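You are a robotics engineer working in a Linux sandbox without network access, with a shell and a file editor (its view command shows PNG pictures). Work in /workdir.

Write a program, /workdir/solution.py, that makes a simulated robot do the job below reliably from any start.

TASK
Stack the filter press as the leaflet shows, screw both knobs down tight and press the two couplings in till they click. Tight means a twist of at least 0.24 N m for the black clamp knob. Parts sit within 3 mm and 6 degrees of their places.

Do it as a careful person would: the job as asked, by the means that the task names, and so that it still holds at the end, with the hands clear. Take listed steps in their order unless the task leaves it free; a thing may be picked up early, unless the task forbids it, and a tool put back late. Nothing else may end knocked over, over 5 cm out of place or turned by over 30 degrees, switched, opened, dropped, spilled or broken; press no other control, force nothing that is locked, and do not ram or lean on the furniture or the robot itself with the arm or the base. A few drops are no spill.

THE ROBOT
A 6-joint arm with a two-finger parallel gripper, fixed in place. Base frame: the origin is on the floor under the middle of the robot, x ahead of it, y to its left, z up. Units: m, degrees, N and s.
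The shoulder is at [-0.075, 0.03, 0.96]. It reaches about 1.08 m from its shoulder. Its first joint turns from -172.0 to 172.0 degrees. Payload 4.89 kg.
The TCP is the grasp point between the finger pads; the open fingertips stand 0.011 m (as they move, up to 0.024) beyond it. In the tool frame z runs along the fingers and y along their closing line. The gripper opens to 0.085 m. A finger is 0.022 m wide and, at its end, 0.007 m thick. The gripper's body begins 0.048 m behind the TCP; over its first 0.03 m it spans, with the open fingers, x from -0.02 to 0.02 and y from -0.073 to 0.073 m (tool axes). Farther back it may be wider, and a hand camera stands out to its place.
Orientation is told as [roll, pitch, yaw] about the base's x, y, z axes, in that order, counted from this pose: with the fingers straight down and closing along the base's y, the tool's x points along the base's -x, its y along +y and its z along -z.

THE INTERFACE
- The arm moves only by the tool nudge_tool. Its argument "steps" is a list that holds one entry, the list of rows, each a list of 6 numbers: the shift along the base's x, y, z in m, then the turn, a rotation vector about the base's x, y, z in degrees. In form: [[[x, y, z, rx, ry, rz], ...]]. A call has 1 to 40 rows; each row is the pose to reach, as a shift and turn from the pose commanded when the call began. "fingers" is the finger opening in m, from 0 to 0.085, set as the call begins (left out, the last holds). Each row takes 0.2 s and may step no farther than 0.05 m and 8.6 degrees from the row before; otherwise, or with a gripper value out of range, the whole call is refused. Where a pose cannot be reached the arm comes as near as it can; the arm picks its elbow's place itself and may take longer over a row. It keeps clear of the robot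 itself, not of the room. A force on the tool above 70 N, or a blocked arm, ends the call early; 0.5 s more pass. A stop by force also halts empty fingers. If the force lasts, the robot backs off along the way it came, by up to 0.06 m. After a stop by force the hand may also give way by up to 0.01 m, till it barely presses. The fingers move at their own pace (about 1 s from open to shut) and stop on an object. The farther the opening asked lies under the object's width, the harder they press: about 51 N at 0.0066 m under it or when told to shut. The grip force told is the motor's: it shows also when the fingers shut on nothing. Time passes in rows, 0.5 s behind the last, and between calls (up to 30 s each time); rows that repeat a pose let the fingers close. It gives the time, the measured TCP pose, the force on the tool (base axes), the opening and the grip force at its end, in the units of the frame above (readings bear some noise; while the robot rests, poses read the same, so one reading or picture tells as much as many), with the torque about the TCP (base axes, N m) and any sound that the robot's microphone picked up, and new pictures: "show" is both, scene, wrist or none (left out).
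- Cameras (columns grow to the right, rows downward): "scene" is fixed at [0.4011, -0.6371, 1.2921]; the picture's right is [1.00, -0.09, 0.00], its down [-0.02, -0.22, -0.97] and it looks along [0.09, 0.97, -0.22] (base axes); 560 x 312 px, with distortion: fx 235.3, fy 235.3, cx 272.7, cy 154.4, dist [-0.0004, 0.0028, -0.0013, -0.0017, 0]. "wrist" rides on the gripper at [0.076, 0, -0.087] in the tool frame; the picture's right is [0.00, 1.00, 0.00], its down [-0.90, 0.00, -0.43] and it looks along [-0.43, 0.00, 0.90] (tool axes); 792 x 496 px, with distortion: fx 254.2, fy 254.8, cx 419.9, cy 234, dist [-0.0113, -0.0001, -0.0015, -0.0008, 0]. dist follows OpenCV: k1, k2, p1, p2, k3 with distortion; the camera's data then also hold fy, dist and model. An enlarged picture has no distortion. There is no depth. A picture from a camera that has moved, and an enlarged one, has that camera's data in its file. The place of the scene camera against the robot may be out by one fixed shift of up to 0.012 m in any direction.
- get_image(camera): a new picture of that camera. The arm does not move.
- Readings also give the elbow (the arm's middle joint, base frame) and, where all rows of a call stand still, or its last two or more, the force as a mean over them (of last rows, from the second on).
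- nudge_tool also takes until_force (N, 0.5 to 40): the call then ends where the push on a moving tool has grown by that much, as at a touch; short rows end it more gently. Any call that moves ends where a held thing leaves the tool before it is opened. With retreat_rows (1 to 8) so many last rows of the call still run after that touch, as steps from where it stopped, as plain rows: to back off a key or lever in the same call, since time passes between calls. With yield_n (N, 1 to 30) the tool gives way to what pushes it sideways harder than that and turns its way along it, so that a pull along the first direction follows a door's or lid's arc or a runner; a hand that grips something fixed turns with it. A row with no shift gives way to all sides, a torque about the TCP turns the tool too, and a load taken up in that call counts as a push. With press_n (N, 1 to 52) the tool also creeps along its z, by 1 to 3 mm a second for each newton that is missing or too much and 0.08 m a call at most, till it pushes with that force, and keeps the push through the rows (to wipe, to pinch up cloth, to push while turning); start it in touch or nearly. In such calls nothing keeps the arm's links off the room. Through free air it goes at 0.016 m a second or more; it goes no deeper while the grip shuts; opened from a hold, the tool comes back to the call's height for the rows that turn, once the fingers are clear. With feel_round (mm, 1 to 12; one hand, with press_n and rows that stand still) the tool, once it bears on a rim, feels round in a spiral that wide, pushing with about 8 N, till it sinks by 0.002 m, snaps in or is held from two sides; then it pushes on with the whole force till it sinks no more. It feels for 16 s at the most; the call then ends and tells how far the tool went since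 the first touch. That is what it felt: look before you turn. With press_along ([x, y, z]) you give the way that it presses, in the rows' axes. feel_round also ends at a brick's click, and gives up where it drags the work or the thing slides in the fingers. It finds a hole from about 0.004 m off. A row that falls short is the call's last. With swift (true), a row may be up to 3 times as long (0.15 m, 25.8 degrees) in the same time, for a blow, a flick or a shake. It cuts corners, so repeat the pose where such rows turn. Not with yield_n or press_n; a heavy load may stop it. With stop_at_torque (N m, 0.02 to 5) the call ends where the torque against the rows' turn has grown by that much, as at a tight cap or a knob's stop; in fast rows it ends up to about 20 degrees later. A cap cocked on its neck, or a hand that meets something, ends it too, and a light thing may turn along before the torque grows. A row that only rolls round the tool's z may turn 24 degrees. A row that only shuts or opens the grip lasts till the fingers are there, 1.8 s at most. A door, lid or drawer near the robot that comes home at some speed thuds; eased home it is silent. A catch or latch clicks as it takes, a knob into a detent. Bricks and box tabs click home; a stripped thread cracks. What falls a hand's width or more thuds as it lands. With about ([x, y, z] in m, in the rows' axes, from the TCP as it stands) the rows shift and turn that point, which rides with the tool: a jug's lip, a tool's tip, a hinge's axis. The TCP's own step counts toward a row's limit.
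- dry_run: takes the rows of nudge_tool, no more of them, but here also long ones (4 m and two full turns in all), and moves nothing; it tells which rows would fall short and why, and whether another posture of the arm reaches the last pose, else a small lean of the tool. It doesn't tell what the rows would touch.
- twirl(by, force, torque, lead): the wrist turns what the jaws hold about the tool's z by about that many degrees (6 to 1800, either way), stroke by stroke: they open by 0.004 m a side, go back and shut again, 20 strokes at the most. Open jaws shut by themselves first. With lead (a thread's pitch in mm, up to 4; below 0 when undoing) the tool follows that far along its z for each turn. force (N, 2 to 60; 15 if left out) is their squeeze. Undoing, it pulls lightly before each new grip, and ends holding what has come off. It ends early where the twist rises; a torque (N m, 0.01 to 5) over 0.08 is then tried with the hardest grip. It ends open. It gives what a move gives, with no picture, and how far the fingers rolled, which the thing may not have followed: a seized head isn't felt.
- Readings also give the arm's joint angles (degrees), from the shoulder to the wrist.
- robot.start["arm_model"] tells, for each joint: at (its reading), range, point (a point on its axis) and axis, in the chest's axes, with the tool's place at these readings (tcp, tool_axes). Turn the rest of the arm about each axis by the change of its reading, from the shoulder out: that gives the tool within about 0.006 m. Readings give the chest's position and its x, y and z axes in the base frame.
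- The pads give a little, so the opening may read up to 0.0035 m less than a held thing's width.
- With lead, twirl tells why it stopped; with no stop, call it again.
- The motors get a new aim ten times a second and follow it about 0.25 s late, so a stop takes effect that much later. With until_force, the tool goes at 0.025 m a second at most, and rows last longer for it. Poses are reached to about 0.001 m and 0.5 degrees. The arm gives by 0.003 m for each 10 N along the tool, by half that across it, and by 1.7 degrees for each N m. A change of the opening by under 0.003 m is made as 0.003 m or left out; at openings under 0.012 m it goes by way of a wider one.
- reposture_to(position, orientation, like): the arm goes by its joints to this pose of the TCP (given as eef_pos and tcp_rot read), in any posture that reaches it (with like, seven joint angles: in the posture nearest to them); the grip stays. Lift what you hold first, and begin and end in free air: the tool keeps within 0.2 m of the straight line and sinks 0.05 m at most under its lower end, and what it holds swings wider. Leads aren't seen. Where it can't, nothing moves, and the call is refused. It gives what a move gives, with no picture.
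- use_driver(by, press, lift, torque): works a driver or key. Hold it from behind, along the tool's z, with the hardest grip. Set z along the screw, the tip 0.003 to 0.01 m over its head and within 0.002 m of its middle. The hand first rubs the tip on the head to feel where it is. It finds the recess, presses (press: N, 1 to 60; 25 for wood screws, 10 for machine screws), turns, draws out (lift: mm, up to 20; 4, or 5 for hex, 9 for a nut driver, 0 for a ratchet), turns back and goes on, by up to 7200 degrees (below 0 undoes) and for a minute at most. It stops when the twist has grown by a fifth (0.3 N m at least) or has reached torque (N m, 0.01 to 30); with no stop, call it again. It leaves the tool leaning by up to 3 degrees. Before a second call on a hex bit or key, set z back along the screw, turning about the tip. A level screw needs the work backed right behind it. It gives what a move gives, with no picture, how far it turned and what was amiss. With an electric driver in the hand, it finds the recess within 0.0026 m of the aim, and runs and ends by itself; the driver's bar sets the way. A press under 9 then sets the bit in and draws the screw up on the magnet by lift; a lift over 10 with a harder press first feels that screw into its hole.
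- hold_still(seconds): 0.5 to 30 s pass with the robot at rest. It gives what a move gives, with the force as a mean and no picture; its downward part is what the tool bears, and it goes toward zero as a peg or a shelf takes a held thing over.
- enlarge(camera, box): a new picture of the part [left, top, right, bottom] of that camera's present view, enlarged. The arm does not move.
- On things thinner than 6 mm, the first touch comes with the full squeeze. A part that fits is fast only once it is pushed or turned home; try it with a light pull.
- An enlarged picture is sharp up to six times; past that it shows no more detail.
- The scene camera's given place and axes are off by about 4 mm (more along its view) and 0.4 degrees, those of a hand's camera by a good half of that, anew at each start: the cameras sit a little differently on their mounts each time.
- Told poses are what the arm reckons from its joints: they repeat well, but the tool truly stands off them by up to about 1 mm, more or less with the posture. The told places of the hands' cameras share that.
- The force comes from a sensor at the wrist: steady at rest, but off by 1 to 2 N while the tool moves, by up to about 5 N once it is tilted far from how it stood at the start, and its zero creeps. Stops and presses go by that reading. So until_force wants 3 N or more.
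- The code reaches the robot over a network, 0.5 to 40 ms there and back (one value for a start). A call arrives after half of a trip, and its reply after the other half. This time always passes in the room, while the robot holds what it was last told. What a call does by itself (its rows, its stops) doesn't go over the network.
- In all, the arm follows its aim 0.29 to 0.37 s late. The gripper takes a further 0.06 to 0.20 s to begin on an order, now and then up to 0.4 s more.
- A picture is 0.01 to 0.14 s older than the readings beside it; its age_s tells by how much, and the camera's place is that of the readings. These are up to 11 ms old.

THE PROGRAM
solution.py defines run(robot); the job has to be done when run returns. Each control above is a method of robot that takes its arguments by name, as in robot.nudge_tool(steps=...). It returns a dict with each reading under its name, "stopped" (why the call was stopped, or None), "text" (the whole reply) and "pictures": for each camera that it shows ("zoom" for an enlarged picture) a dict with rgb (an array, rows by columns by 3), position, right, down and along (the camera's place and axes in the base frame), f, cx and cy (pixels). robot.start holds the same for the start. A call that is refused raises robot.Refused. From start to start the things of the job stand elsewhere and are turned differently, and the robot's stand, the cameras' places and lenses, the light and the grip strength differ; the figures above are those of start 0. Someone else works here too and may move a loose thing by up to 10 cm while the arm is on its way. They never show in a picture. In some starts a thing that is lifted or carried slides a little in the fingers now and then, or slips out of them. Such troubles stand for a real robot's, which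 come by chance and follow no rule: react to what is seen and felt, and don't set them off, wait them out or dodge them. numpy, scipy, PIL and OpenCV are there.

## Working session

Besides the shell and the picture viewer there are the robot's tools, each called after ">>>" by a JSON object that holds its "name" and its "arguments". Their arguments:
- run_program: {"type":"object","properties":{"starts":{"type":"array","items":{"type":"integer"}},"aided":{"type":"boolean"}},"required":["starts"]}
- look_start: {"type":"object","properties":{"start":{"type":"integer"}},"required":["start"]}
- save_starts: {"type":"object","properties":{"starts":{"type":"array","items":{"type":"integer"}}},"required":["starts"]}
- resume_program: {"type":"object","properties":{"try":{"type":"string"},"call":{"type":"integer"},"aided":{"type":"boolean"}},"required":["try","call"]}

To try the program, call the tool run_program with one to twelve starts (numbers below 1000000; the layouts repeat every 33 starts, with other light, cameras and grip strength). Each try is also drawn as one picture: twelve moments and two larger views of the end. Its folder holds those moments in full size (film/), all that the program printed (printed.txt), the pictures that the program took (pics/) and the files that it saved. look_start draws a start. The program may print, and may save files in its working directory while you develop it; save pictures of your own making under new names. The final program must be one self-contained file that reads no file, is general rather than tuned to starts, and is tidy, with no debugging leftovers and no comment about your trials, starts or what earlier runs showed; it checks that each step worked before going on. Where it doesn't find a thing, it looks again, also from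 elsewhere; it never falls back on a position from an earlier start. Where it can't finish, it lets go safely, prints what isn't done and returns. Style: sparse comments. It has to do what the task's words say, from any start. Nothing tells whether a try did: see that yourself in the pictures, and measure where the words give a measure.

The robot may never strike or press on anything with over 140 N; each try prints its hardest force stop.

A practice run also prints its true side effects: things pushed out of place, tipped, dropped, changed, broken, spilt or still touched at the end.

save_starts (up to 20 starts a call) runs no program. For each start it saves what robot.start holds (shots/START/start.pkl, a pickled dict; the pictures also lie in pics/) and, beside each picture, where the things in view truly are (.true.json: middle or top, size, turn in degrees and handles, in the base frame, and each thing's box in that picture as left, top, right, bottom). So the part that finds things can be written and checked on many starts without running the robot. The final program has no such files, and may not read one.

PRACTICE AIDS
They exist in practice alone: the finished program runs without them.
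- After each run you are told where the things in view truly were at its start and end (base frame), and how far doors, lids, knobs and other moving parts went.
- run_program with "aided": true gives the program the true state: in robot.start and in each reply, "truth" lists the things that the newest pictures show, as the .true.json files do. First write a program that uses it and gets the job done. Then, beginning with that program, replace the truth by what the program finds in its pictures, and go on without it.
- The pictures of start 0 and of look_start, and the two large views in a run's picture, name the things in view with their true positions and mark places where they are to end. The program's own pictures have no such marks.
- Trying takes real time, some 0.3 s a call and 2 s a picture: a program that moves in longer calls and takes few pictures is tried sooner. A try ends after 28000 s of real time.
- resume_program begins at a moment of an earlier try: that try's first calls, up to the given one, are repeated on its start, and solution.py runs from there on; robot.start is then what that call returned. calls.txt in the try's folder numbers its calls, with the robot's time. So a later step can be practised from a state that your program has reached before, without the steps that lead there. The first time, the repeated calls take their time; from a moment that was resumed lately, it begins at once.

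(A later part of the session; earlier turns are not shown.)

>>> {"name": "run_program", "arguments": {"starts": [13,15,20,32,27,28,29,30,31,14,1,10], "aided": true}}

```text
start 13: the program ran to its end; ended at 1027 s after 582 calls; force stops 0; side effects: none; picture: runs/036_start13/film.png
truly, at the start (base frame, m): blue drain plate middle [0.374, 0.597, 0.745], turned 15.0 degrees; white filter pad middle [0.676, 0.377, 0.756], turned -45.0 degrees; yellow spacer frame middle [0.178, 0.726, 0.745], turned 133.0 degrees; blue drain plate middle [0.271, 0.491, 0.745], turned 109.0 degrees; black filter pad middle [0.74, 0.44, 0.756], turned -45.0 degrees; yellow spacer frame middle [0.272, 0.839, 0.745], turned -86.0 degrees; blue drain plate middle [0.596, 0.657, 0.745], turned 136.0 degrees; brown filter pad middle [0.612, 0.314, 0.756], turned -45.0 degrees; yellow spacer frame middle [0.477, 0.832, 0.745], turned -150.0 degrees; steel head plate middle [0.581, 0.154, 0.747], turned 24.0 degrees; white sleeve middle [0.665, 0.084, 0.751], turned 146.0 degrees; white sleeve middle [0.654, 0.225, 0.751], turned -66.0 degrees; black clamp knob middle [0.885, 0.358, 0.75], turned 170.0 degrees; black clamp knob middle [0.467, 0.308, 0.75], turned -79.0 degrees; red inlet coupling middle [0.51, 0.367, 0.748], turned 58.0 degrees; green outlet coupling middle [0.374, 0.736, 0.748], turned 46.0 degrees
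truly, at the end (base frame, m): blue drain plate middle [0.554, 0.54, 0.805], turned -45.0 degrees; white filter pad middle [0.554, 0.539, 0.788], turned -45.0 degrees; yellow spacer frame middle [0.554, 0.539, 0.818], turned -45.0 degrees; blue drain plate middle [0.554, 0.54, 0.781], turned -45.0 degrees; black filter pad middle [0.553, 0.54, 0.811], turned -45.0 degrees; yellow spacer frame middle [0.554, 0.54, 0.795], turned 135.0 degrees; blue drain plate middle [0.554, 0.54, 0.828], turned -45.0 degrees; brown filter pad middle [0.553, 0.54, 0.835], turned -45.0 degrees; yellow spacer frame middle [0.554, 0.539, 0.842], turned 135.0 degrees; steel head plate middle [0.554, 0.54, 0.854], turned -45.0 degrees; white sleeve middle [0.665, 0.084, 0.751], turned 146.0 degrees; white sleeve middle [0.568, 0.252, 0.748], turned -25.0 degrees; black clamp knob middle [0.885, 0.358, 0.75], turned 170.0 degrees; black clamp knob middle [0.467, 0.308, 0.75], turned -79.0 degrees; red inlet coupling middle [0.51, 0.367, 0.748], turned 58.0 degrees
Trouble: injected drop
Trouble: stopped in row 1: the held thing left the tool; the commanded pose is now the measured one
Trouble: injected drop
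Trouble: injected drop
Trouble: injected drop
Trouble: injected drop
Trouble: injected drop
solution.py", line 1690, in g
    try: return f(self,*a)
                ~^^^^^^^^^
  File "solution.py", line 1579, in take_stock
    self.pick_up(thing)
    ~~~~~~~~~~~~^^^^^^^
  File "solution.py", line 1638, in g
    r=f(self,*a,**k)
  File "solution.py", line 1315, in pick_up
    arm, kind, grasp = self.arm, thing.kind, self.grasp_for(thing)
                                             ~~~~~~~~~~~~~~^^^^^^^
  File "solution.py", line 1286, in grasp_for
    for wary in [True] * wary + [False])
                ~~~~~~~^~~~~~
TypeError: can't multiply sequence by non-int of type 'numpy.bool'

start 15: the program ran to its end; ended at 990 s after 513 calls; force stops 0; side effects: none; picture: runs/036_start15/film.png
truly, at the start (base frame, m): blue drain plate middle [0.347, 0.388, 0.745], turned -26.0 degrees; white filter pad middle [0.68, 0.287, 0.756], turned -43.0 degrees; yellow spacer frame middle [0.218, 0.44, 0.745], turned -123.0 degrees; blue drain plate middle [0.385, 0.521, 0.745], turned -32.0 degrees; black filter pad middle [0.741, 0.353, 0.756], turned -43.0 degrees; yellow spacer frame middle [0.277, 0.675, 0.745], turned 129.0 degrees; blue drain plate middle [0.489, 0.594, 0.745], turned -29.0 degrees; brown filter pad middle [0.618, 0.221, 0.756], turned -43.0 degrees; yellow spacer frame middle [0.376, 0.819, 0.745], turned 8.0 degrees; steel head plate middle [0.689, 0.107, 0.747], turned -167.0 degrees; white sleeve middle [0.893, 0.258, 0.751], turned 123.0 degrees; white sleeve middle [0.861, 0.175, 0.751], turned -114.0 degrees; black clamp knob middle [0.464, 0.256, 0.75], turned 80.0 degrees; black clamp knob middle [0.69, 0.473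, 0.75], turned -90.0 degrees; red inlet coupling middle [0.558, 0.281, 0.748], turned 138.0 degrees; green outlet coupling middle [0.453, 0.337, 0.748], turned -153.0 degrees
truly, at the end (base frame, m): blue drain plate middle [0.589, 0.433, 0.781], turned -45.0 degrees; white filter pad middle [0.589, 0.434, 0.788], turned -45.0 degrees; yellow spacer frame middle [0.367, 0.406, 0.745], turned 135.0 degrees; blue drain plate middle [0.589, 0.434, 0.805], turned -45.0 degrees; black filter pad middle [0.589, 0.433, 0.812], turned -45.0 degrees; yellow spacer frame middle [0.676, 0.508, 0.757], turned -91.0 degrees; blue drain plate middle [0.504, 0.593, 0.745], turned -47.0 degrees; brown filter pad middle [0.618, 0.221, 0.756], turned -43.0 degrees; yellow spacer frame middle [0.588, 0.433, 0.795], turned -45.0 degrees; steel head plate middle [0.689, 0.107, 0.747], turned -167.0 degrees; white sleeve middle [0.893, 0.258, 0.751], turned 123.0 degrees; white sleeve middle [0.861, 0.175, 0.751], turned -114.0 degrees; black clamp knob middle [0.464, 0.256, 0.75], turned 80.0 degrees; black clamp knob middle [0.71, 0.479, 0.75], turned -78.0 degrees; red inlet coupling middle [0.558, 0.281, 0.748], turned 138.0 degrees; green outlet coupling middle [0.453, 0.337, 0.748], turned -153.0 degrees
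Trouble: injected drop
Trouble: the fingers missed the white pad
Trouble: the fingers missed the white pad
Trouble: the fingers missed the white pad
Trouble: stopped in row 9: the held thing left the tool; the commanded pose is now the measured one
Trouble: injected drop
Trouble: stopped in row 12: the held thing left the tool; the commanded pose is now the measured one
Trouble: stopped in row 15: the held thing left the tool; the commanded pose is now the measured one
solution.py", line 1690, in g
    try: return f(self,*a)
                ~^^^^^^^^^
  File "solution.py", line 1579, in take_stock
    self.pick_up(thing)
    ~~~~~~~~~~~~^^^^^^^
  File "solution.py", line 1638, in g
    r=f(self,*a,**k)
  File "solution.py", line 1315, in pick_up
    arm, kind, grasp = self.arm, thing.kind, self.grasp_for(thing)
                                             ~~~~~~~~~~~~~~^^^^^^^
  File "solution.py", line 1286, in grasp_for
    for wary in [True] * wary + [False])
                ~~~~~~~^~~~~~
TypeError: can't multiply sequence by non-int of type 'numpy.bool'

start 20: the program ran to its end; ended at 198 s after 103 calls; force stops 0; side effects: none; picture: runs/036_start20/film.png
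truly, at the start (base frame, m): blue drain plate middle [0.437, 0.578, 0.745], turned 135.0 degrees; white filter pad middle [0.795, 0.368, 0.756], turned -38.0 degrees; yellow spacer frame middle [0.287, 0.551, 0.745], turned -99.0 degrees; blue drain plate middle [0.526, 0.612, 0.745], turned -47.0 degrees; black filter pad middle [0.85, 0.439, 0.756], turned -38.0 degrees; yellow spacer frame middle [0.321, 0.722, 0.745], turned 154.0 degrees; blue drain plate middle [0.564, 0.711, 0.745], turned -43.0 degrees; brown filter pad middle [0.74, 0.296, 0.756], turned -38.0 degrees; yellow spacer frame middle [0.537, 0.871, 0.745], turned -29.0 degrees; steel head plate middle [0.636, 0.192, 0.747], turned 73.0 degrees; white sleeve middle [0.678, 0.099, 0.751], turned -89.0 degrees; black clamp knob middle [0.794, 0.189, 0.75], turned -48.0 degrees; black clamp knob middle [0.957, 0.347, 0.75], turned -103.0 degrees; red inlet coupling middle [0.445, 0.446, 0.748], turned -129.0 degrees; green outlet coupling middle [0.454, 0.709, 0.748], turned -152.0 degrees
truly, at the end (base frame, m): blue drain plate middle [0.437, 0.578, 0.745], turned 135.0 degrees; white filter pad middle [0.795, 0.368, 0.756], turned -38.0 degrees; yellow spacer frame middle [0.287, 0.551, 0.745], turned -99.0 degrees; blue drain plate middle [0.526, 0.612, 0.745], turned -47.0 degrees; black filter pad middle [0.85, 0.439, 0.756], turned -38.0 degrees; yellow spacer frame middle [0.321, 0.722, 0.745], turned 154.0 degrees; blue drain plate middle [0.676, 0.574, 0.755], turned -42.0 degrees; brown filter pad middle [0.74, 0.296, 0.756], turned -38.0 degrees; yellow spacer frame middle [0.537, 0.871, 0.745], turned -29.0 degrees; steel head plate middle [0.636, 0.192, 0.747], turned 73.0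 degrees; white sleeve middle [0.678, 0.099, 0.751], turned -89.0 degrees; black clamp knob middle [0.794, 0.189, 0.75], turned -48.0 degrees; black clamp knob middle [0.957, 0.347, 0.75], turned -103.0 degrees; green outlet coupling middle [0.454, 0.709, 0.748], turned -152.0 degrees
Trouble: injected drop
solution.py", line 1690, in g
    try: return f(self,*a)
                ~^^^^^^^^^
  File "solution.py", line 1579, in take_stock
    self.pick_up(thing)
    ~~~~~~~~~~~~^^^^^^^
  File "solution.py", line 1638, in g
    r=f(self,*a,**k)
  File "solution.py", line 1315, in pick_up
    arm, kind, grasp = self.arm, thing.kind, self.grasp_for(thing)
                                             ~~~~~~~~~~~~~~^^^^^^^
  File "solution.py", line 1286, in grasp_for
    for wary in [True] * wary + [False])
                ~~~~~~~^~~~~~
TypeError: can't multiply sequence by non-int of type 'numpy.bool'

start 32: the program ran to its end; ended at 1727 s after 1015 calls; force stops 0; side effects: none; picture: runs/036_start32/film.png
truly, at the start (base frame, m): blue drain plate middle [0.401, 0.464, 0.745], turned -53.0 degrees; white filter pad middle [0.734, 0.26, 0.756], turned -45.0 degrees; yellow spacer frame middle [0.267, 0.302, 0.745], turned -74.0 degrees; blue drain plate middle [0.481, 0.517, 0.745], turned -59.0 degrees; black filter pad middle [0.798, 0.324, 0.756], turned -45.0 degrees; yellow spacer frame middle [0.284, 0.688, 0.745], turned 69.0 degrees; blue drain plate middle [0.547, 0.576, 0.745], turned -45.0 degrees; brown filter pad middle [0.67, 0.197, 0.756], turned -45.0 degrees; yellow spacer frame middle [0.528, 0.78, 0.745], turned 135.0 degrees; steel head plate middle [0.841, 0.195, 0.747], turned 45.0 degrees; white sleeve middle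 [0.613, 0.265, 0.751], turned 155.0 degrees; white sleeve middle [0.718, 0.093, 0.751], turned 43.0 degrees; black clamp knob middle [1.004, 0.279, 0.75], turned -81.0 degrees; black clamp knob middle [0.858, 0.096, 0.75], turned 170.0 degrees; red inlet coupling middle [0.442, 0.341, 0.748], turned 152.0 degrees; green outlet coupling middle [0.483, 0.244, 0.748], turned 21.0 degrees
truly, at the end (base frame, m): blue drain plate middle [0.625, 0.398, 0.781], turned -45.0 degrees; yellow spacer frame middle [0.624, 0.399, 0.795], turned 135.0 degrees; blue drain plate middle [0.624, 0.398, 0.828], turned -45.0 degrees; yellow spacer frame middle [0.624, 0.398, 0.842], turned 135.0 degrees; blue drain plate middle [0.625, 0.399, 0.805], turned -45.0 degrees; brown filter pad middle [0.625, 0.398, 0.835], turned -45.0 degrees; yellow spacer frame middle [0.624, 0.399, 0.818], turned -45.0 degrees; steel head plate middle [0.625, 0.398, 0.854], turned -45.0 degrees; white sleeve middle [0.593, 0.43, 0.894], turned 158.0 degrees; white sleeve middle [0.593, 0.43, 0.872], turned 73.0 degrees; black clamp knob middle [1.004, 0.279, 0.75], turned -81.0 degrees; black clamp knob middle [0.858, 0.096, 0.75], turned 170.0 degrees; red inlet coupling middle [0.442, 0.341, 0.748], turned 152.0 degrees; green outlet coupling middle [0.483, 0.244, 0.748], turned 21.0 degrees; leaflet middle [0.788, 0.553, 0.873], turned -48.0 degrees; filter press base middle [0.616, 0.389, 0.817], turned -45.0 degrees
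Trouble: injected drop
Trouble: stopped in row 7: the held thing left the tool; the commanded pose is now the measured one
Trouble: injected drop
Trouble: stopped in row 7: the held thing left the tool; the commanded pose is now the measured one
Trouble: stopped in row 7: the held thing left the tool; the commanded pose is now the measured one
Trouble: injected drop
Trouble: stopped in row 12: the held thing left the tool; the commanded pose is now the measured one
Trouble: injected drop
Trouble: injected drop
Trouble: stopped in row 10: the held thing left the tool; the commanded pose is now the measured one
Trouble: the sleeve does not come home
Trouble: the sleeve does not come home
Trouble: the sleeve does not come home
Trouble: the sleeve does not come home
Trouble: the sleeve does not come home
Trouble: the sleeve does not come home
Trouble: the sleeve is not where it was
Trouble: the sleeve does not come home
Trouble: the sleeve does not come home
Trouble: the sleeve does not come home
Not fitted: sleeve, sleeve, knob, knob, green coupling, red coupling

start 27: the program ran to its end; ended at 1095 s after 729 calls; force stops 0; side effects: none; picture: runs/036_start27/film.png
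truly, at the start (base frame, m): blue drain plate middle [0.387, 0.41, 0.745], turned -138.0 degrees; white filter pad middle [0.746, 0.412, 0.756], turned -40.0 degrees; yellow spacer frame middle [0.26, 0.592, 0.745], turned -68.0 degrees; blue drain plate middle [0.524, 0.903, 0.745], turned 127.0 degrees; black filter pad middle [0.804, 0.481, 0.756], turned -40.0 degrees; yellow spacer frame middle [0.416, 0.695, 0.745], turned 134.0 degrees; blue drain plate middle [0.539, 0.684, 0.745], turned -42.0 degrees; brown filter pad middle [0.688, 0.343, 0.756], turned -40.0 degrees; yellow spacer frame middle [0.432, 0.85, 0.745], turned -60.0 degrees; steel head plate middle [0.538, 0.295, 0.747], turned 29.0 degrees; white sleeve middle [0.757, 0.265, 0.751], turned 174.0 degrees; white sleeve middle [0.693, 0.21, 0.751], turned 28.0 degrees; black clamp knob middle [0.951, 0.51, 0.75], turned -30.0 degrees; black clamp knob middle [0.789, 0.22, 0.75], turned 149.0 degrees; red inlet coupling middle [0.469, 0.584, 0.748], turned -176.0 degrees; green outlet coupling middle [0.498, 0.408, 0.748], turned -106.0 degrees
truly, at the end (base frame, m): blue drain plate middle [0.624, 0.54, 0.781], turned 135.0 degrees; white filter pad middle [0.624, 0.54, 0.788], turned -45.0 degrees; yellow spacer frame middle [0.624, 0.54, 0.795], turned 135.0 degrees; blue drain plate middle [0.625, 0.54, 0.828], turned -45.0 degrees; black filter pad middle [0.624, 0.539, 0.811], turned -45.0 degrees; yellow spacer frame middle [0.625, 0.54, 0.818], turned -45.0 degrees; blue drain plate middle [0.624, 0.54, 0.805], turned -45.0 degrees; brown filter pad middle [0.625, 0.54, 0.835], turned -45.0 degrees; yellow spacer frame middle [0.625, 0.54, 0.842], turned 135.0 degrees; steel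 head plate middle [0.625, 0.54, 0.854], turned -45.0 degrees; white sleeve middle [0.592, 0.572, 0.894], turned -126.0 degrees; white sleeve middle [0.593, 0.571, 0.872], turned 62.0 degrees; black clamp knob middle [0.951, 0.51, 0.75], turned -30.0 degrees; black clamp knob middle [0.789, 0.22, 0.75], turned 149.0 degrees; red inlet coupling middle [0.469, 0.584, 0.748], turned -176.0 degrees; green outlet coupling middle [0.498, 0.408, 0.748], turned -106.0 degrees
Trouble: injected drop
Trouble: the sleeve does not come home
Trouble: the sleeve does not come home
Trouble: the sleeve does not come home
Trouble: the sleeve does not come home
Trouble: the sleeve does not come home
Trouble: the sleeve does not come home
Trouble: the sleeve does not come home
Trouble: the sleeve does not come home
Trouble: the sleeve is not where it was
Not fitted: sleeve, sleeve, knob, knob, green coupling, red coupling

start 28: the program ran to its end; ended at 991 s after 654 calls; force stops 0; side effects: none; picture: runs/036_start28/film.png
truly, at the start (base frame, m): blue drain plate middle [0.485, 0.78, 0.745], turned -130.0 degrees; white filter pad middle [0.699, 0.296, 0.756], turned -45.0 degrees; yellow spacer frame middle [0.234, 0.549, 0.745], turned 109.0 degrees; blue drain plate middle [0.418, 0.495, 0.745], turned -45.0 degrees; black filter pad middle [0.762, 0.359, 0.756], turned -45.0 degrees; yellow spacer frame middle [0.327, 0.769, 0.745], turned -152.0 degrees; blue drain plate middle [0.478, 0.617, 0.745], turned 146.0 degrees; brown filter pad middle [0.635, 0.232, 0.756], turned -45.0 degrees; yellow spacer frame middle [0.304, 0.343, 0.745], turned -49.0 degrees; steel head plate middle [0.699, 0.142, 0.747], turned 38.0 degrees; white sleeve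 middle [0.801, 0.226, 0.751], turned -45.0 degrees; white sleeve middle [0.971, 0.257, 0.751], turned -100.0 degrees; black clamp knob middle [0.753, 0.08, 0.75], turned -114.0 degrees; black clamp knob middle [0.877, 0.205, 0.75], turned 76.0 degrees; red inlet coupling middle [0.709, 0.426, 0.748], turned -63.0 degrees; green outlet coupling middle [0.387, 0.7, 0.748], turned -98.0 degrees
truly, at the end (base frame, m): blue drain plate middle [0.589, 0.433, 0.781], turned 135.0 degrees; yellow spacer frame middle [0.59, 0.433, 0.818], turned -45.0 degrees; blue drain plate middle [0.589, 0.433, 0.828], turned -45.0 degrees; black filter pad middle [0.589, 0.433, 0.811], turned -45.0 degrees; yellow spacer frame middle [0.589, 0.434, 0.795], turned 135.0 degrees; blue drain plate middle [0.589, 0.433, 0.805], turned 135.0 degrees; brown filter pad middle [0.589, 0.434, 0.835], turned -45.0 degrees; yellow spacer frame middle [0.589, 0.433, 0.842], turned -45.0 degrees; steel head plate middle [0.589, 0.434, 0.854], turned -45.0 degrees; white sleeve middle [0.557, 0.466, 0.872], turned -10.0 degrees; white sleeve middle [0.971, 0.257, 0.751], turned -100.0 degrees; black clamp knob middle [0.753, 0.08, 0.75], turned -114.0 degrees; black clamp knob middle [0.877, 0.205, 0.75], turned 76.0 degrees; red inlet coupling middle [0.709, 0.426, 0.748], turned -63.0 degrees; green outlet coupling middle [0.387, 0.7, 0.748], turned -98.0 degrees; leaflet middle [0.755, 0.59, 0.873], turned -43.0 degrees
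Trouble: the sleeve does not come home
Trouble: the sleeve does not come home
Trouble: the sleeve does not come home
Trouble: the sleeve is not where it was
Trouble: the sleeve does not come home
Trouble: the sleeve does not come home
Trouble: the sleeve is not where it was
Trouble: the sleeve does not come home
Trouble: the sleeve is not where it was
Trouble: the sleeve does not come home
Not fitted: sleeve, sleeve, knob, knob, green coupling, red coupling

start 29: the program ran to its end; ended at 743 s after 524 calls; force stops 0; side effects: none; picture: runs/036_start29/film.png
truly, at the start (base frame, m): blue drain plate middle [0.248, 0.451, 0.745], turned 52.0 degrees; white filter pad middle [0.663, 0.402, 0.756], turned -45.0 degrees; yellow spacer frame middle [0.362, 0.755, 0.745], turned 33.0 degrees; blue drain plate middle [0.407, 0.634, 0.745], turned -49.0 degrees; black filter pad middle [0.727, 0.465, 0.756], turned -45.0 degrees; yellow spacer frame middle [0.166, 0.753, 0.745], turned 147.0 degrees; blue drain plate middle [0.472, 0.693, 0.745], turned -43.0 degrees; brown filter pad middle [0.6, 0.338, 0.756], turned -45.0 degrees; yellow spacer frame middle [0.469, 0.905, 0.745], turned 104.0 degrees; steel head plate middle [0.569, 0.23, 0.747], turned 141.0 degrees; white sleeve middle [0.8, 0.317, 0.751], turned -137.0 degrees; white sleeve middle [0.687, 0.259, 0.751], turned 99.0 degrees; black clamp knob middle [0.886, 0.45, 0.75], turned 10.0 degrees; black clamp knob middle [0.812, 0.398, 0.75], turned -136.0 degrees; red inlet coupling middle [0.375, 0.351, 0.748], turned 96.0 degrees; green outlet coupling middle [0.379, 0.498, 0.748], turned -169.0 degrees
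truly, at the end (base frame, m): blue drain plate middle [0.248, 0.451, 0.745], turned 52.0 degrees; white filter pad middle [0.663, 0.402, 0.756], turned -45.0 degrees; yellow spacer frame middle [0.362, 0.755, 0.745], turned 33.0 degrees; blue drain plate middle [0.407, 0.634, 0.745], turned -49.0 degrees; black filter pad middle [0.727, 0.465, 0.756], turned -45.0 degrees; yellow spacer frame middle [0.166, 0.753, 0.745], turned 147.0 degrees; blue drain plate middle [0.472, 0.693, 0.745], turned -43.0 degrees; brown filter pad middle [0.6, 0.338, 0.756], turned -45.0 degrees; yellow spacer frame middle [0.469, 0.905, 0.745], turned 104.0 degrees; steel head plate middle [0.569, 0.23, 0.747], turned 141.0 degrees; white sleeve middle [0.8, 0.317, 0.751], turned -137.0 degrees; white sleeve middle [0.687, 0.259, 0.751], turned 99.0 degrees; black clamp knob middle [0.886, 0.45, 0.75], turned 10.0 degrees; black clamp knob middle [0.812, 0.398, 0.75], turned -136.0 degrees; red inlet coupling middle [0.375, 0.351, 0.748], turned 96.0 degrees; green outlet coupling middle [0.379, 0.498, 0.748], turned -169.0 degrees
Trouble: the views of the plate do not agree
Trouble: the views of the plate do not agree
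Trouble: the views of the plate do not agree
Trouble: the views of the plate do not agree
Trouble: the views of the plate do not agree
Trouble: the views of the plate do not agree
Trouble: the views of the plate do not agree
Trouble: the views of the plate do not agree
Trouble: the views of the plate do not agree
Trouble: the views of the plate do not agree
Not fitted: blue plate, white pad, yellow frame, blue plate, black pad, yellow frame, blue plate, brown pad, yellow frame, head plate, sleeve, sleeve, knob, knob, green coupling, red coupling

start 30: the program ran to its end; ended at 1091 s after 729 calls; force stops 0; side effects: none; picture: runs/036_start30/film.png
truly, at the start (base frame, m): blue drain plate middle [0.243, 0.353, 0.745], turned 83.0 degrees; white filter pad middle [0.661, 0.333, 0.756], turned -41.0 degrees; yellow spacer frame middle [0.104, 0.61, 0.745], turned -126.0 degrees; blue drain plate middle [0.414, 0.583, 0.745], turned -45.0 degrees; black filter pad middle [0.72, 0.401, 0.756], turned -41.0 degrees; yellow spacer frame middle [0.275, 0.571, 0.745], turned -43.0 degrees; blue drain plate middle [0.477, 0.641, 0.745], turned -47.0 degrees; brown filter pad middle [0.602, 0.265, 0.756], turned -41.0 degrees; yellow spacer frame middle [0.351, 0.81, 0.745], turned 150.0 degrees; steel head plate middle [0.484, 0.191, 0.747], turned 77.0 degrees; white sleeve middle [0.761, 0.214, 0.751], turned -52.0 degrees; black clamp knob middle [0.791, 0.297, 0.75], turned 175.0 degrees; black clamp knob middle [0.533, 0.102, 0.75], turned -25.0 degrees; red inlet coupling middle [0.329, 0.476, 0.748], turned -28.0 degrees; green outlet coupling middle [0.399, 0.373, 0.748], turned -80.0 degrees; coupling block middle [0.46,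 0.367, 0.749], turned -57.0 degrees
truly, at the end (base frame, m): white filter pad middle [0.554, 0.468, 0.788], turned -45.0 degrees; yellow spacer frame middle [0.554, 0.469, 0.795], turned 135.0 degrees; blue drain plate middle [0.554, 0.469, 0.828], turned 135.0 degrees; brown filter pad middle [0.554, 0.469, 0.835], turned -45.0 degrees; steel head plate middle [0.554, 0.468, 0.854], turned -45.0 degrees; white sleeve middle [0.522, 0.501, 0.894], turned 92.0 degrees; white sleeve middle [0.522, 0.501, 0.872], turned -21.0 degrees; black clamp knob middle [0.791, 0.297, 0.75], turned 175.0 degrees; black clamp knob middle [0.533, 0.102, 0.75], turned -25.0 degrees; red inlet coupling middle [0.329, 0.476, 0.748], turned -28.0 degrees; green outlet coupling middle [0.399, 0.373, 0.748], turned -80.0 degrees; leaflet middle [0.705, 0.634, 0.873], turned -46.0 degrees; filter press base middle [0.545, 0.46, 0.817], turned -45.0 degrees; coupling block middle [0.46, 0.367, 0.749], turned -57.0 degrees; pad rest middle [0.661, 0.333, 0.747], turned -41.0 degrees
Trouble: injected drop
Trouble: the sleeve does not come home
Trouble: the sleeve does not come home
Trouble: the sleeve does not come home
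Trouble: the sleeve is not where it was
Trouble: the sleeve does not come home
Trouble: the sleeve does not come home
Trouble: the sleeve does not come home
Trouble: the sleeve does not come home
Trouble: the sleeve does not come home
Not fitted: sleeve, sleeve, knob, knob, green coupling, red coupling

start 31: the program ran to its end; ended at 1755 s after 904 calls; force stops 1, the hardest at 70 N; side effects: none; picture: runs/036_start31/film.png
truly, at the start (base frame, m): blue drain plate middle [0.244, 0.495, 0.745], turned -62.0 degrees; white filter pad middle [0.685, 0.429, 0.756], turned -43.0 degrees; yellow spacer frame middle [0.293, 0.63, 0.745], turned 25.0 degrees; blue drain plate middle [0.374, 0.555, 0.745], turned 67.0 degrees; black filter pad middle [0.746, 0.495, 0.756], turned -43.0 degrees; yellow spacer frame middle [0.322, 0.784, 0.745], turned -32.0 degrees; blue drain plate middle [0.515, 0.726, 0.745], turned 86.0 degrees; brown filter pad middle [0.624, 0.363, 0.756], turned -43.0 degrees; yellow spacer frame middle [0.389, 0.897, 0.745], turned 111.0 degrees; steel head plate middle [0.794, 0.277, 0.747], turned -51.0 degrees; white sleeve middle [0.806, 0.377, 0.751], turned -146.0 degrees; white sleeve middle [0.517, 0.32, 0.751], turned 61.0 degrees; black clamp knob middle [0.948, 0.481, 0.75], turned 128.0 degrees; black clamp knob middle [0.699, 0.136, 0.75], turned -122.0 degrees; red inlet coupling middle [0.853, 0.492, 0.748], turned 37.0 degrees; green outlet coupling middle [0.669, 0.615, 0.748], turned 108.0 degrees
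truly, at the end (base frame, m): blue drain plate middle [0.589, 0.575, 0.829], turned 135.0 degrees; white filter pad middle [0.589, 0.575, 0.788], turned -46.0 degrees; yellow spacer frame middle [0.589, 0.574, 0.795], turned -45.0 degrees; blue drain plate middle [0.589, 0.575, 0.781], turned -45.0 degrees; black filter pad middle [0.59, 0.574, 0.812], turned -45.0 degrees; yellow spacer frame middle [0.589, 0.574, 0.819], turned 136.0 degrees; blue drain plate middle [0.589, 0.574, 0.805], turned -45.0 degrees; brown filter pad middle [0.589, 0.575, 0.836], turned -45.0 degrees; yellow spacer frame middle [0.589, 0.575, 0.843], turned -45.0 degrees; steel head plate middle [0.589, 0.575, 0.855], turned -45.0 degrees; white sleeve middle [0.557, 0.607, 0.873], turned -68.0 degrees; white sleeve middle [0.621, 0.543, 0.873], turned 68.0 degrees; black clamp knob middle [0.621, 0.543, 0.894], turned 111.0 degrees; black clamp knob middle [0.557, 0.607, 0.894], turned -142.0 degrees; red inlet coupling middle [0.589, 0.575, 0.873], turned 78.0 degrees; green outlet coupling middle [0.547, 0.532, 0.783], turned 60.0 degrees
Trouble: injected drop
Trouble: injected drop
Trouble: the sleeve does not come home
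Trouble: the sleeve does not come home
Trouble: injected drop
Trouble: injected drop
Trouble: the green coupling is not where it was
Trouble: injected drop
The filter press is assembled.

start 14: the program ran to its end; ended at 993 s after 571 calls; force stops 0; side effects: none; picture: runs/036_start14/film.png
truly, at the start (base frame, m): blue drain plate middle [0.318, 0.517, 0.745], turned 139.0 degrees; white filter pad middle [0.642, 0.451, 0.756], turned -42.0 degrees; yellow spacer frame middle [0.19, 0.638, 0.745], turned -131.0 degrees; blue drain plate middle [0.376, 0.663, 0.745], turned 66.0 degrees; black filter pad middle [0.702, 0.518, 0.756], turned -42.0 degrees; yellow spacer frame middle [0.224, 0.919, 0.745], turned -11.0 degrees; blue drain plate middle [0.474, 0.779, 0.745], turned -41.0 degrees; brown filter pad middle [0.581, 0.384, 0.756], turned -42.0 degrees; yellow spacer frame middle [0.445, 0.952, 0.745], turned -21.0 degrees; steel head plate middle [0.495, 0.312, 0.747], turned -96.0 degrees; white sleeve middle [0.869, 0.512, 0.751], turned -104.0 degrees; white sleeve middle [0.694, 0.379, 0.751], turned 101.0 degrees; black clamp knob middle [0.819, 0.423, 0.75], turned -48.0 degrees; black clamp knob middle [0.92, 0.438, 0.75], turned -79.0 degrees; red inlet coupling middle [0.405, 0.39, 0.748], turned -122.0 degrees; green outlet coupling middle [0.315, 0.794, 0.748], turned 20.0 degrees
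truly, at the end (base frame, m): blue drain plate middle [0.554, 0.61, 0.828], turned -45.0 degrees; white filter pad middle [0.554, 0.61, 0.788], turned -45.0 degrees; yellow spacer frame middle [0.554, 0.611, 0.795], turned 135.0 degrees; blue drain plate middle [0.553, 0.611, 0.781], turned -45.0 degrees; black filter pad middle [0.554, 0.61, 0.811], turned -45.0 degrees; yellow spacer frame middle [0.554, 0.61, 0.818], turned -45.0 degrees; blue drain plate middle [0.554, 0.61, 0.805], turned 135.0 degrees; brown filter pad middle [0.554, 0.61, 0.835], turned -45.0 degrees; yellow spacer frame middle [0.554, 0.611, 0.842], turned 135.0 degrees; steel head plate middle [0.554, 0.611, 0.854], turned 135.0 degrees; white sleeve middle [0.749, 0.381, 0.748], turned 26.0 degrees; white sleeve middle [0.522, 0.642, 0.872], turned 157.0 degrees; black clamp knob middle [0.819, 0.423, 0.75], turned -48.0 degrees; black clamp knob middle [0.92, 0.438, 0.75], turned -79.0 degrees; red inlet coupling middle [0.405, 0.39, 0.748], turned -122.0 degrees; green outlet coupling middle [0.315, 0.794, 0.748], turned 20.0 degrees
Trouble: stopped in row 18: the held thing left the tool; the commanded pose is now the measured one
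Trouble: injected drop
Trouble: a pose was out of reach
Trouble: injected drop
Trouble: the sleeve is not where it was
solution.py", line 1690, in g
    try: return f(self,*a)
                ~^^^^^^^^^
  File "solution.py", line 1579, in take_stock
    self.pick_up(thing)
    ~~~~~~~~~~~~^^^^^^^
  File "solution.py", line 1638, in g
    r=f(self,*a,**k)
  File "solution.py", line 1315, in pick_up
    arm, kind, grasp = self.arm, thing.kind, self.grasp_for(thing)
                                             ~~~~~~~~~~~~~~^^^^^^^
  File "solution.py", line 1286, in grasp_for
    for wary in [True] * wary + [False])
                ~~~~~~~^~~~~~
TypeError: can't multiply sequence by non-int of type 'numpy.bool'

start 1: the program ran to its end; ended at 1175 s after 751 calls; force stops 0; side effects: none; picture: runs/036_start1/film.png
truly, at the start (base frame, m): blue drain plate middle [0.359, 0.601, 0.745], turned -129.0 degrees; white filter pad middle [0.615, 0.367, 0.756], turned -42.0 degrees; yellow spacer frame middle [0.25, 0.677, 0.745], turned -46.0 degrees; blue drain plate middle [0.337, 0.408, 0.745], turned -85.0 degrees; black filter pad middle [0.675, 0.433, 0.756], turned -42.0 degrees; yellow spacer frame middle [0.317, 0.74, 0.745], turned -38.0 degrees; blue drain plate middle [0.423, 0.817, 0.745], turned -146.0 degrees; brown filter pad middle [0.554, 0.3, 0.756], turned -42.0 degrees; yellow spacer frame middle [0.22, 0.843, 0.745], turned -20.0 degrees; steel head plate middle [0.641, 0.172, 0.747], turned 170.0 degrees; white sleeve middle [0.598, 0.649, 0.751], turned 130.0 degrees; white sleeve middle [0.664, 0.604, 0.751], turned -12.0 degrees; black clamp knob middle [0.751, 0.346, 0.75], turned -132.0 degrees; black clamp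 knob middle [0.933, 0.525, 0.75], turned -83.0 degrees; red inlet coupling middle [0.465, 0.644, 0.748], turned 59.0 degrees; green outlet coupling middle [0.399, 0.518, 0.748], turned -35.0 degrees
truly, at the end (base frame, m): blue drain plate middle [0.554, 0.539, 0.781], turned 135.0 degrees; yellow spacer frame middle [0.554, 0.54, 0.818], turned 135.0 degrees; blue drain plate middle [0.554, 0.54, 0.828], turned 135.0 degrees; yellow spacer frame middle [0.554, 0.54, 0.842], turned 135.0 degrees; blue drain plate middle [0.554, 0.539, 0.805], turned 135.0 degrees; brown filter pad middle [0.554, 0.539, 0.835], turned -45.0 degrees; yellow spacer frame middle [0.554, 0.539, 0.795], turned -45.0 degrees; steel head plate middle [0.554, 0.539, 0.854], turned 135.0 degrees; white sleeve middle [0.522, 0.571, 0.872], turned 152.0 degrees; white sleeve middle [0.523, 0.572, 0.894], turned -22.0 degrees; black clamp knob middle [0.751, 0.346, 0.75], turned -132.0 degrees; black clamp knob middle [0.933, 0.525, 0.75], turned -83.0 degrees; red inlet coupling middle [0.465, 0.644, 0.748], turned 59.0 degrees; green outlet coupling middle [0.399, 0.518, 0.748], turned -35.0 degrees; filter press base middle [0.545, 0.531, 0.817], turned -45.0 degrees; leaflet middle [0.743, 0.714, 0.873], turned -46.0 degrees
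Trouble: stopped in row 7: the held thing left the tool; the commanded pose is now the measured one
Trouble: stopped in row 18: the held thing left the tool; the commanded pose is now the measured one
Trouble: the sleeve does not come home
Trouble: the sleeve does not come home
Trouble: the sleeve does not come home
Trouble: the sleeve does not come home
Trouble: the sleeve does not come home
Trouble: the sleeve does not come home
Trouble: the sleeve does not come home
Trouble: the sleeve does not come home
Trouble: the sleeve does not come home
Trouble: the sleeve does not come home
Not fitted: sleeve, sleeve, knob, knob, green coupling, red coupling

start 10: the program ran to its end; ended at 841 s after 521 calls; force stops 0; side effects: none; picture: runs/036_start10/film.png
truly, at the start (base frame, m): blue drain plate middle [0.424, 0.516, 0.745], turned -55.0 degrees; white filter pad middle [0.757, 0.336, 0.756], turned -55.0 degrees; yellow spacer frame middle [0.217, 0.633, 0.745], turned 134.0 degrees; blue drain plate middle [0.548, 0.646, 0.745], turned 145.0 degrees; black filter pad middle [0.83, 0.388, 0.756], turned -55.0 degrees; yellow spacer frame middle [0.408, 0.343, 0.745], turned 67.0 degrees; blue drain plate middle [0.349, 0.731, 0.745], turned -84.0 degrees; brown filter pad middle [0.683, 0.284, 0.756], turned -55.0 degrees; yellow spacer frame middle [0.528, 0.844, 0.745], turned -17.0 degrees; steel head plate middle [0.746, 0.091, 0.747], turned 43.0 degrees; white sleeve middle [0.7, 0.148, 0.751], turned 140.0 degrees; white sleeve middle [0.556, 0.239, 0.751], turned -67.0 degrees; black clamp knob middle [0.668, 0.558, 0.75], turned 62.0 degrees; black clamp knob middle [0.911, 0.254, 0.75], turned -88.0 degrees; red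 inlet coupling middle [0.495, 0.303, 0.748], turned -175.0 degrees; green outlet coupling middle [0.493, 0.554, 0.748], turned 39.0 degrees
truly, at the end (base frame, m): blue drain plate middle [0.625, 0.469, 0.805], turned 135.0 degrees; white filter pad middle [0.624, 0.469, 0.788], turned -45.0 degrees; yellow spacer frame middle [0.624, 0.469, 0.818], turned -46.0 degrees; blue drain plate middle [0.625, 0.469, 0.828], turned 135.0 degrees; black filter pad middle [0.625, 0.469, 0.811], turned -45.0 degrees; yellow spacer frame middle [0.624, 0.469, 0.795], turned -45.0 degrees; blue drain plate middle [0.624, 0.469, 0.781], turned 135.0 degrees; brown filter pad middle [0.624, 0.469, 0.835], turned -44.0 degrees; yellow spacer frame middle [0.625, 0.469, 0.842], turned -45.0 degrees; steel head plate middle [0.624, 0.469, 0.854], turned -45.0 degrees; white sleeve middle [0.592, 0.501, 0.872], turned -156.0 degrees; white sleeve middle [0.676, 0.193, 0.748], turned -165.0 degrees; black clamp knob middle [0.668, 0.558, 0.75], turned 62.0 degrees; black clamp knob middle [0.911, 0.254, 0.75], turned -88.0 degrees; red inlet coupling middle [0.495, 0.303, 0.748], turned -175.0 degrees; green outlet coupling middle [0.493, 0.554, 0.748], turned 39.0 degrees
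Trouble: the blue plate is not where it was
Trouble: injected drop
Trouble: the sleeve does not come home
Trouble: the sleeve does not come home
solution.py", line 1690, in g
    try: return f(self,*a)
                ~^^^^^^^^^
  File "solution.py", line 1579, in take_stock
    self.pick_up(thing)
    ~~~~~~~~~~~~^^^^^^^
  File "solution.py", line 1638, in g
    r=f(self,*a,**k)
  File "solution.py", line 1315, in pick_up
    arm, kind, grasp = self.arm, thing.kind, self.grasp_for(thing)
                                             ~~~~~~~~~~~~~~^^^^^^^
  File "solution.py", line 1286, in grasp_for
    for wary in [True] * wary + [False])
                ~~~~~~~^~~~~~
TypeError: can't multiply sequence by non-int of type 'numpy.bool'
```

```bash
cd /workdir; ls; cat build.sh ib.sh rb.sh; wc -l src/*
```

```text
build.sh
ib.sh
lib0.py
pics
rb.sh
runs
shots
solution.py
src
start0
tmp
#!/bin/bash
# build.sh [extra file appended for practice]
cd /workdir; cat src/*.py $1 > solution.py; python3 -c "import ast;ast.parse(open('solution.py').read())"
#!/bin/bash
# ib.sh "{start:(from,p),None:default}" : practice build with injected drops
cd /workdir; (cat tmp/dbg.py tmp/inj.py; python3 -c "
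import pickle
m=$1
print('MODES=',{(None if n is None else tuple(pickle.load(open(f'shots/{n}/start.pkl','rb'))['eef_pos'])):v for n,v in m.items()})") > tmp/xx.py; ./build.sh tmp/xx.py
#!/bin/bash
# rb.sh run call [first=assemble]: build for resume_program
cd /workdir; (cat tmp/dbg.py; printf "RESUME=('/workdir/runs/$1/state%04d.pkl',%s)\n" $((10#$2)) "${3:-onward}"; cat ${4:-/dev/null}) > tmp/xx.py; ./build.sh tmp/xx.py
  131 src/a_geometry.py
  171 src/b_parts.py
  309 src/c_vision.py
  183 src/d_arm.py
  260 src/e_plan.py
  554 src/f_job.py
 1608 total
```

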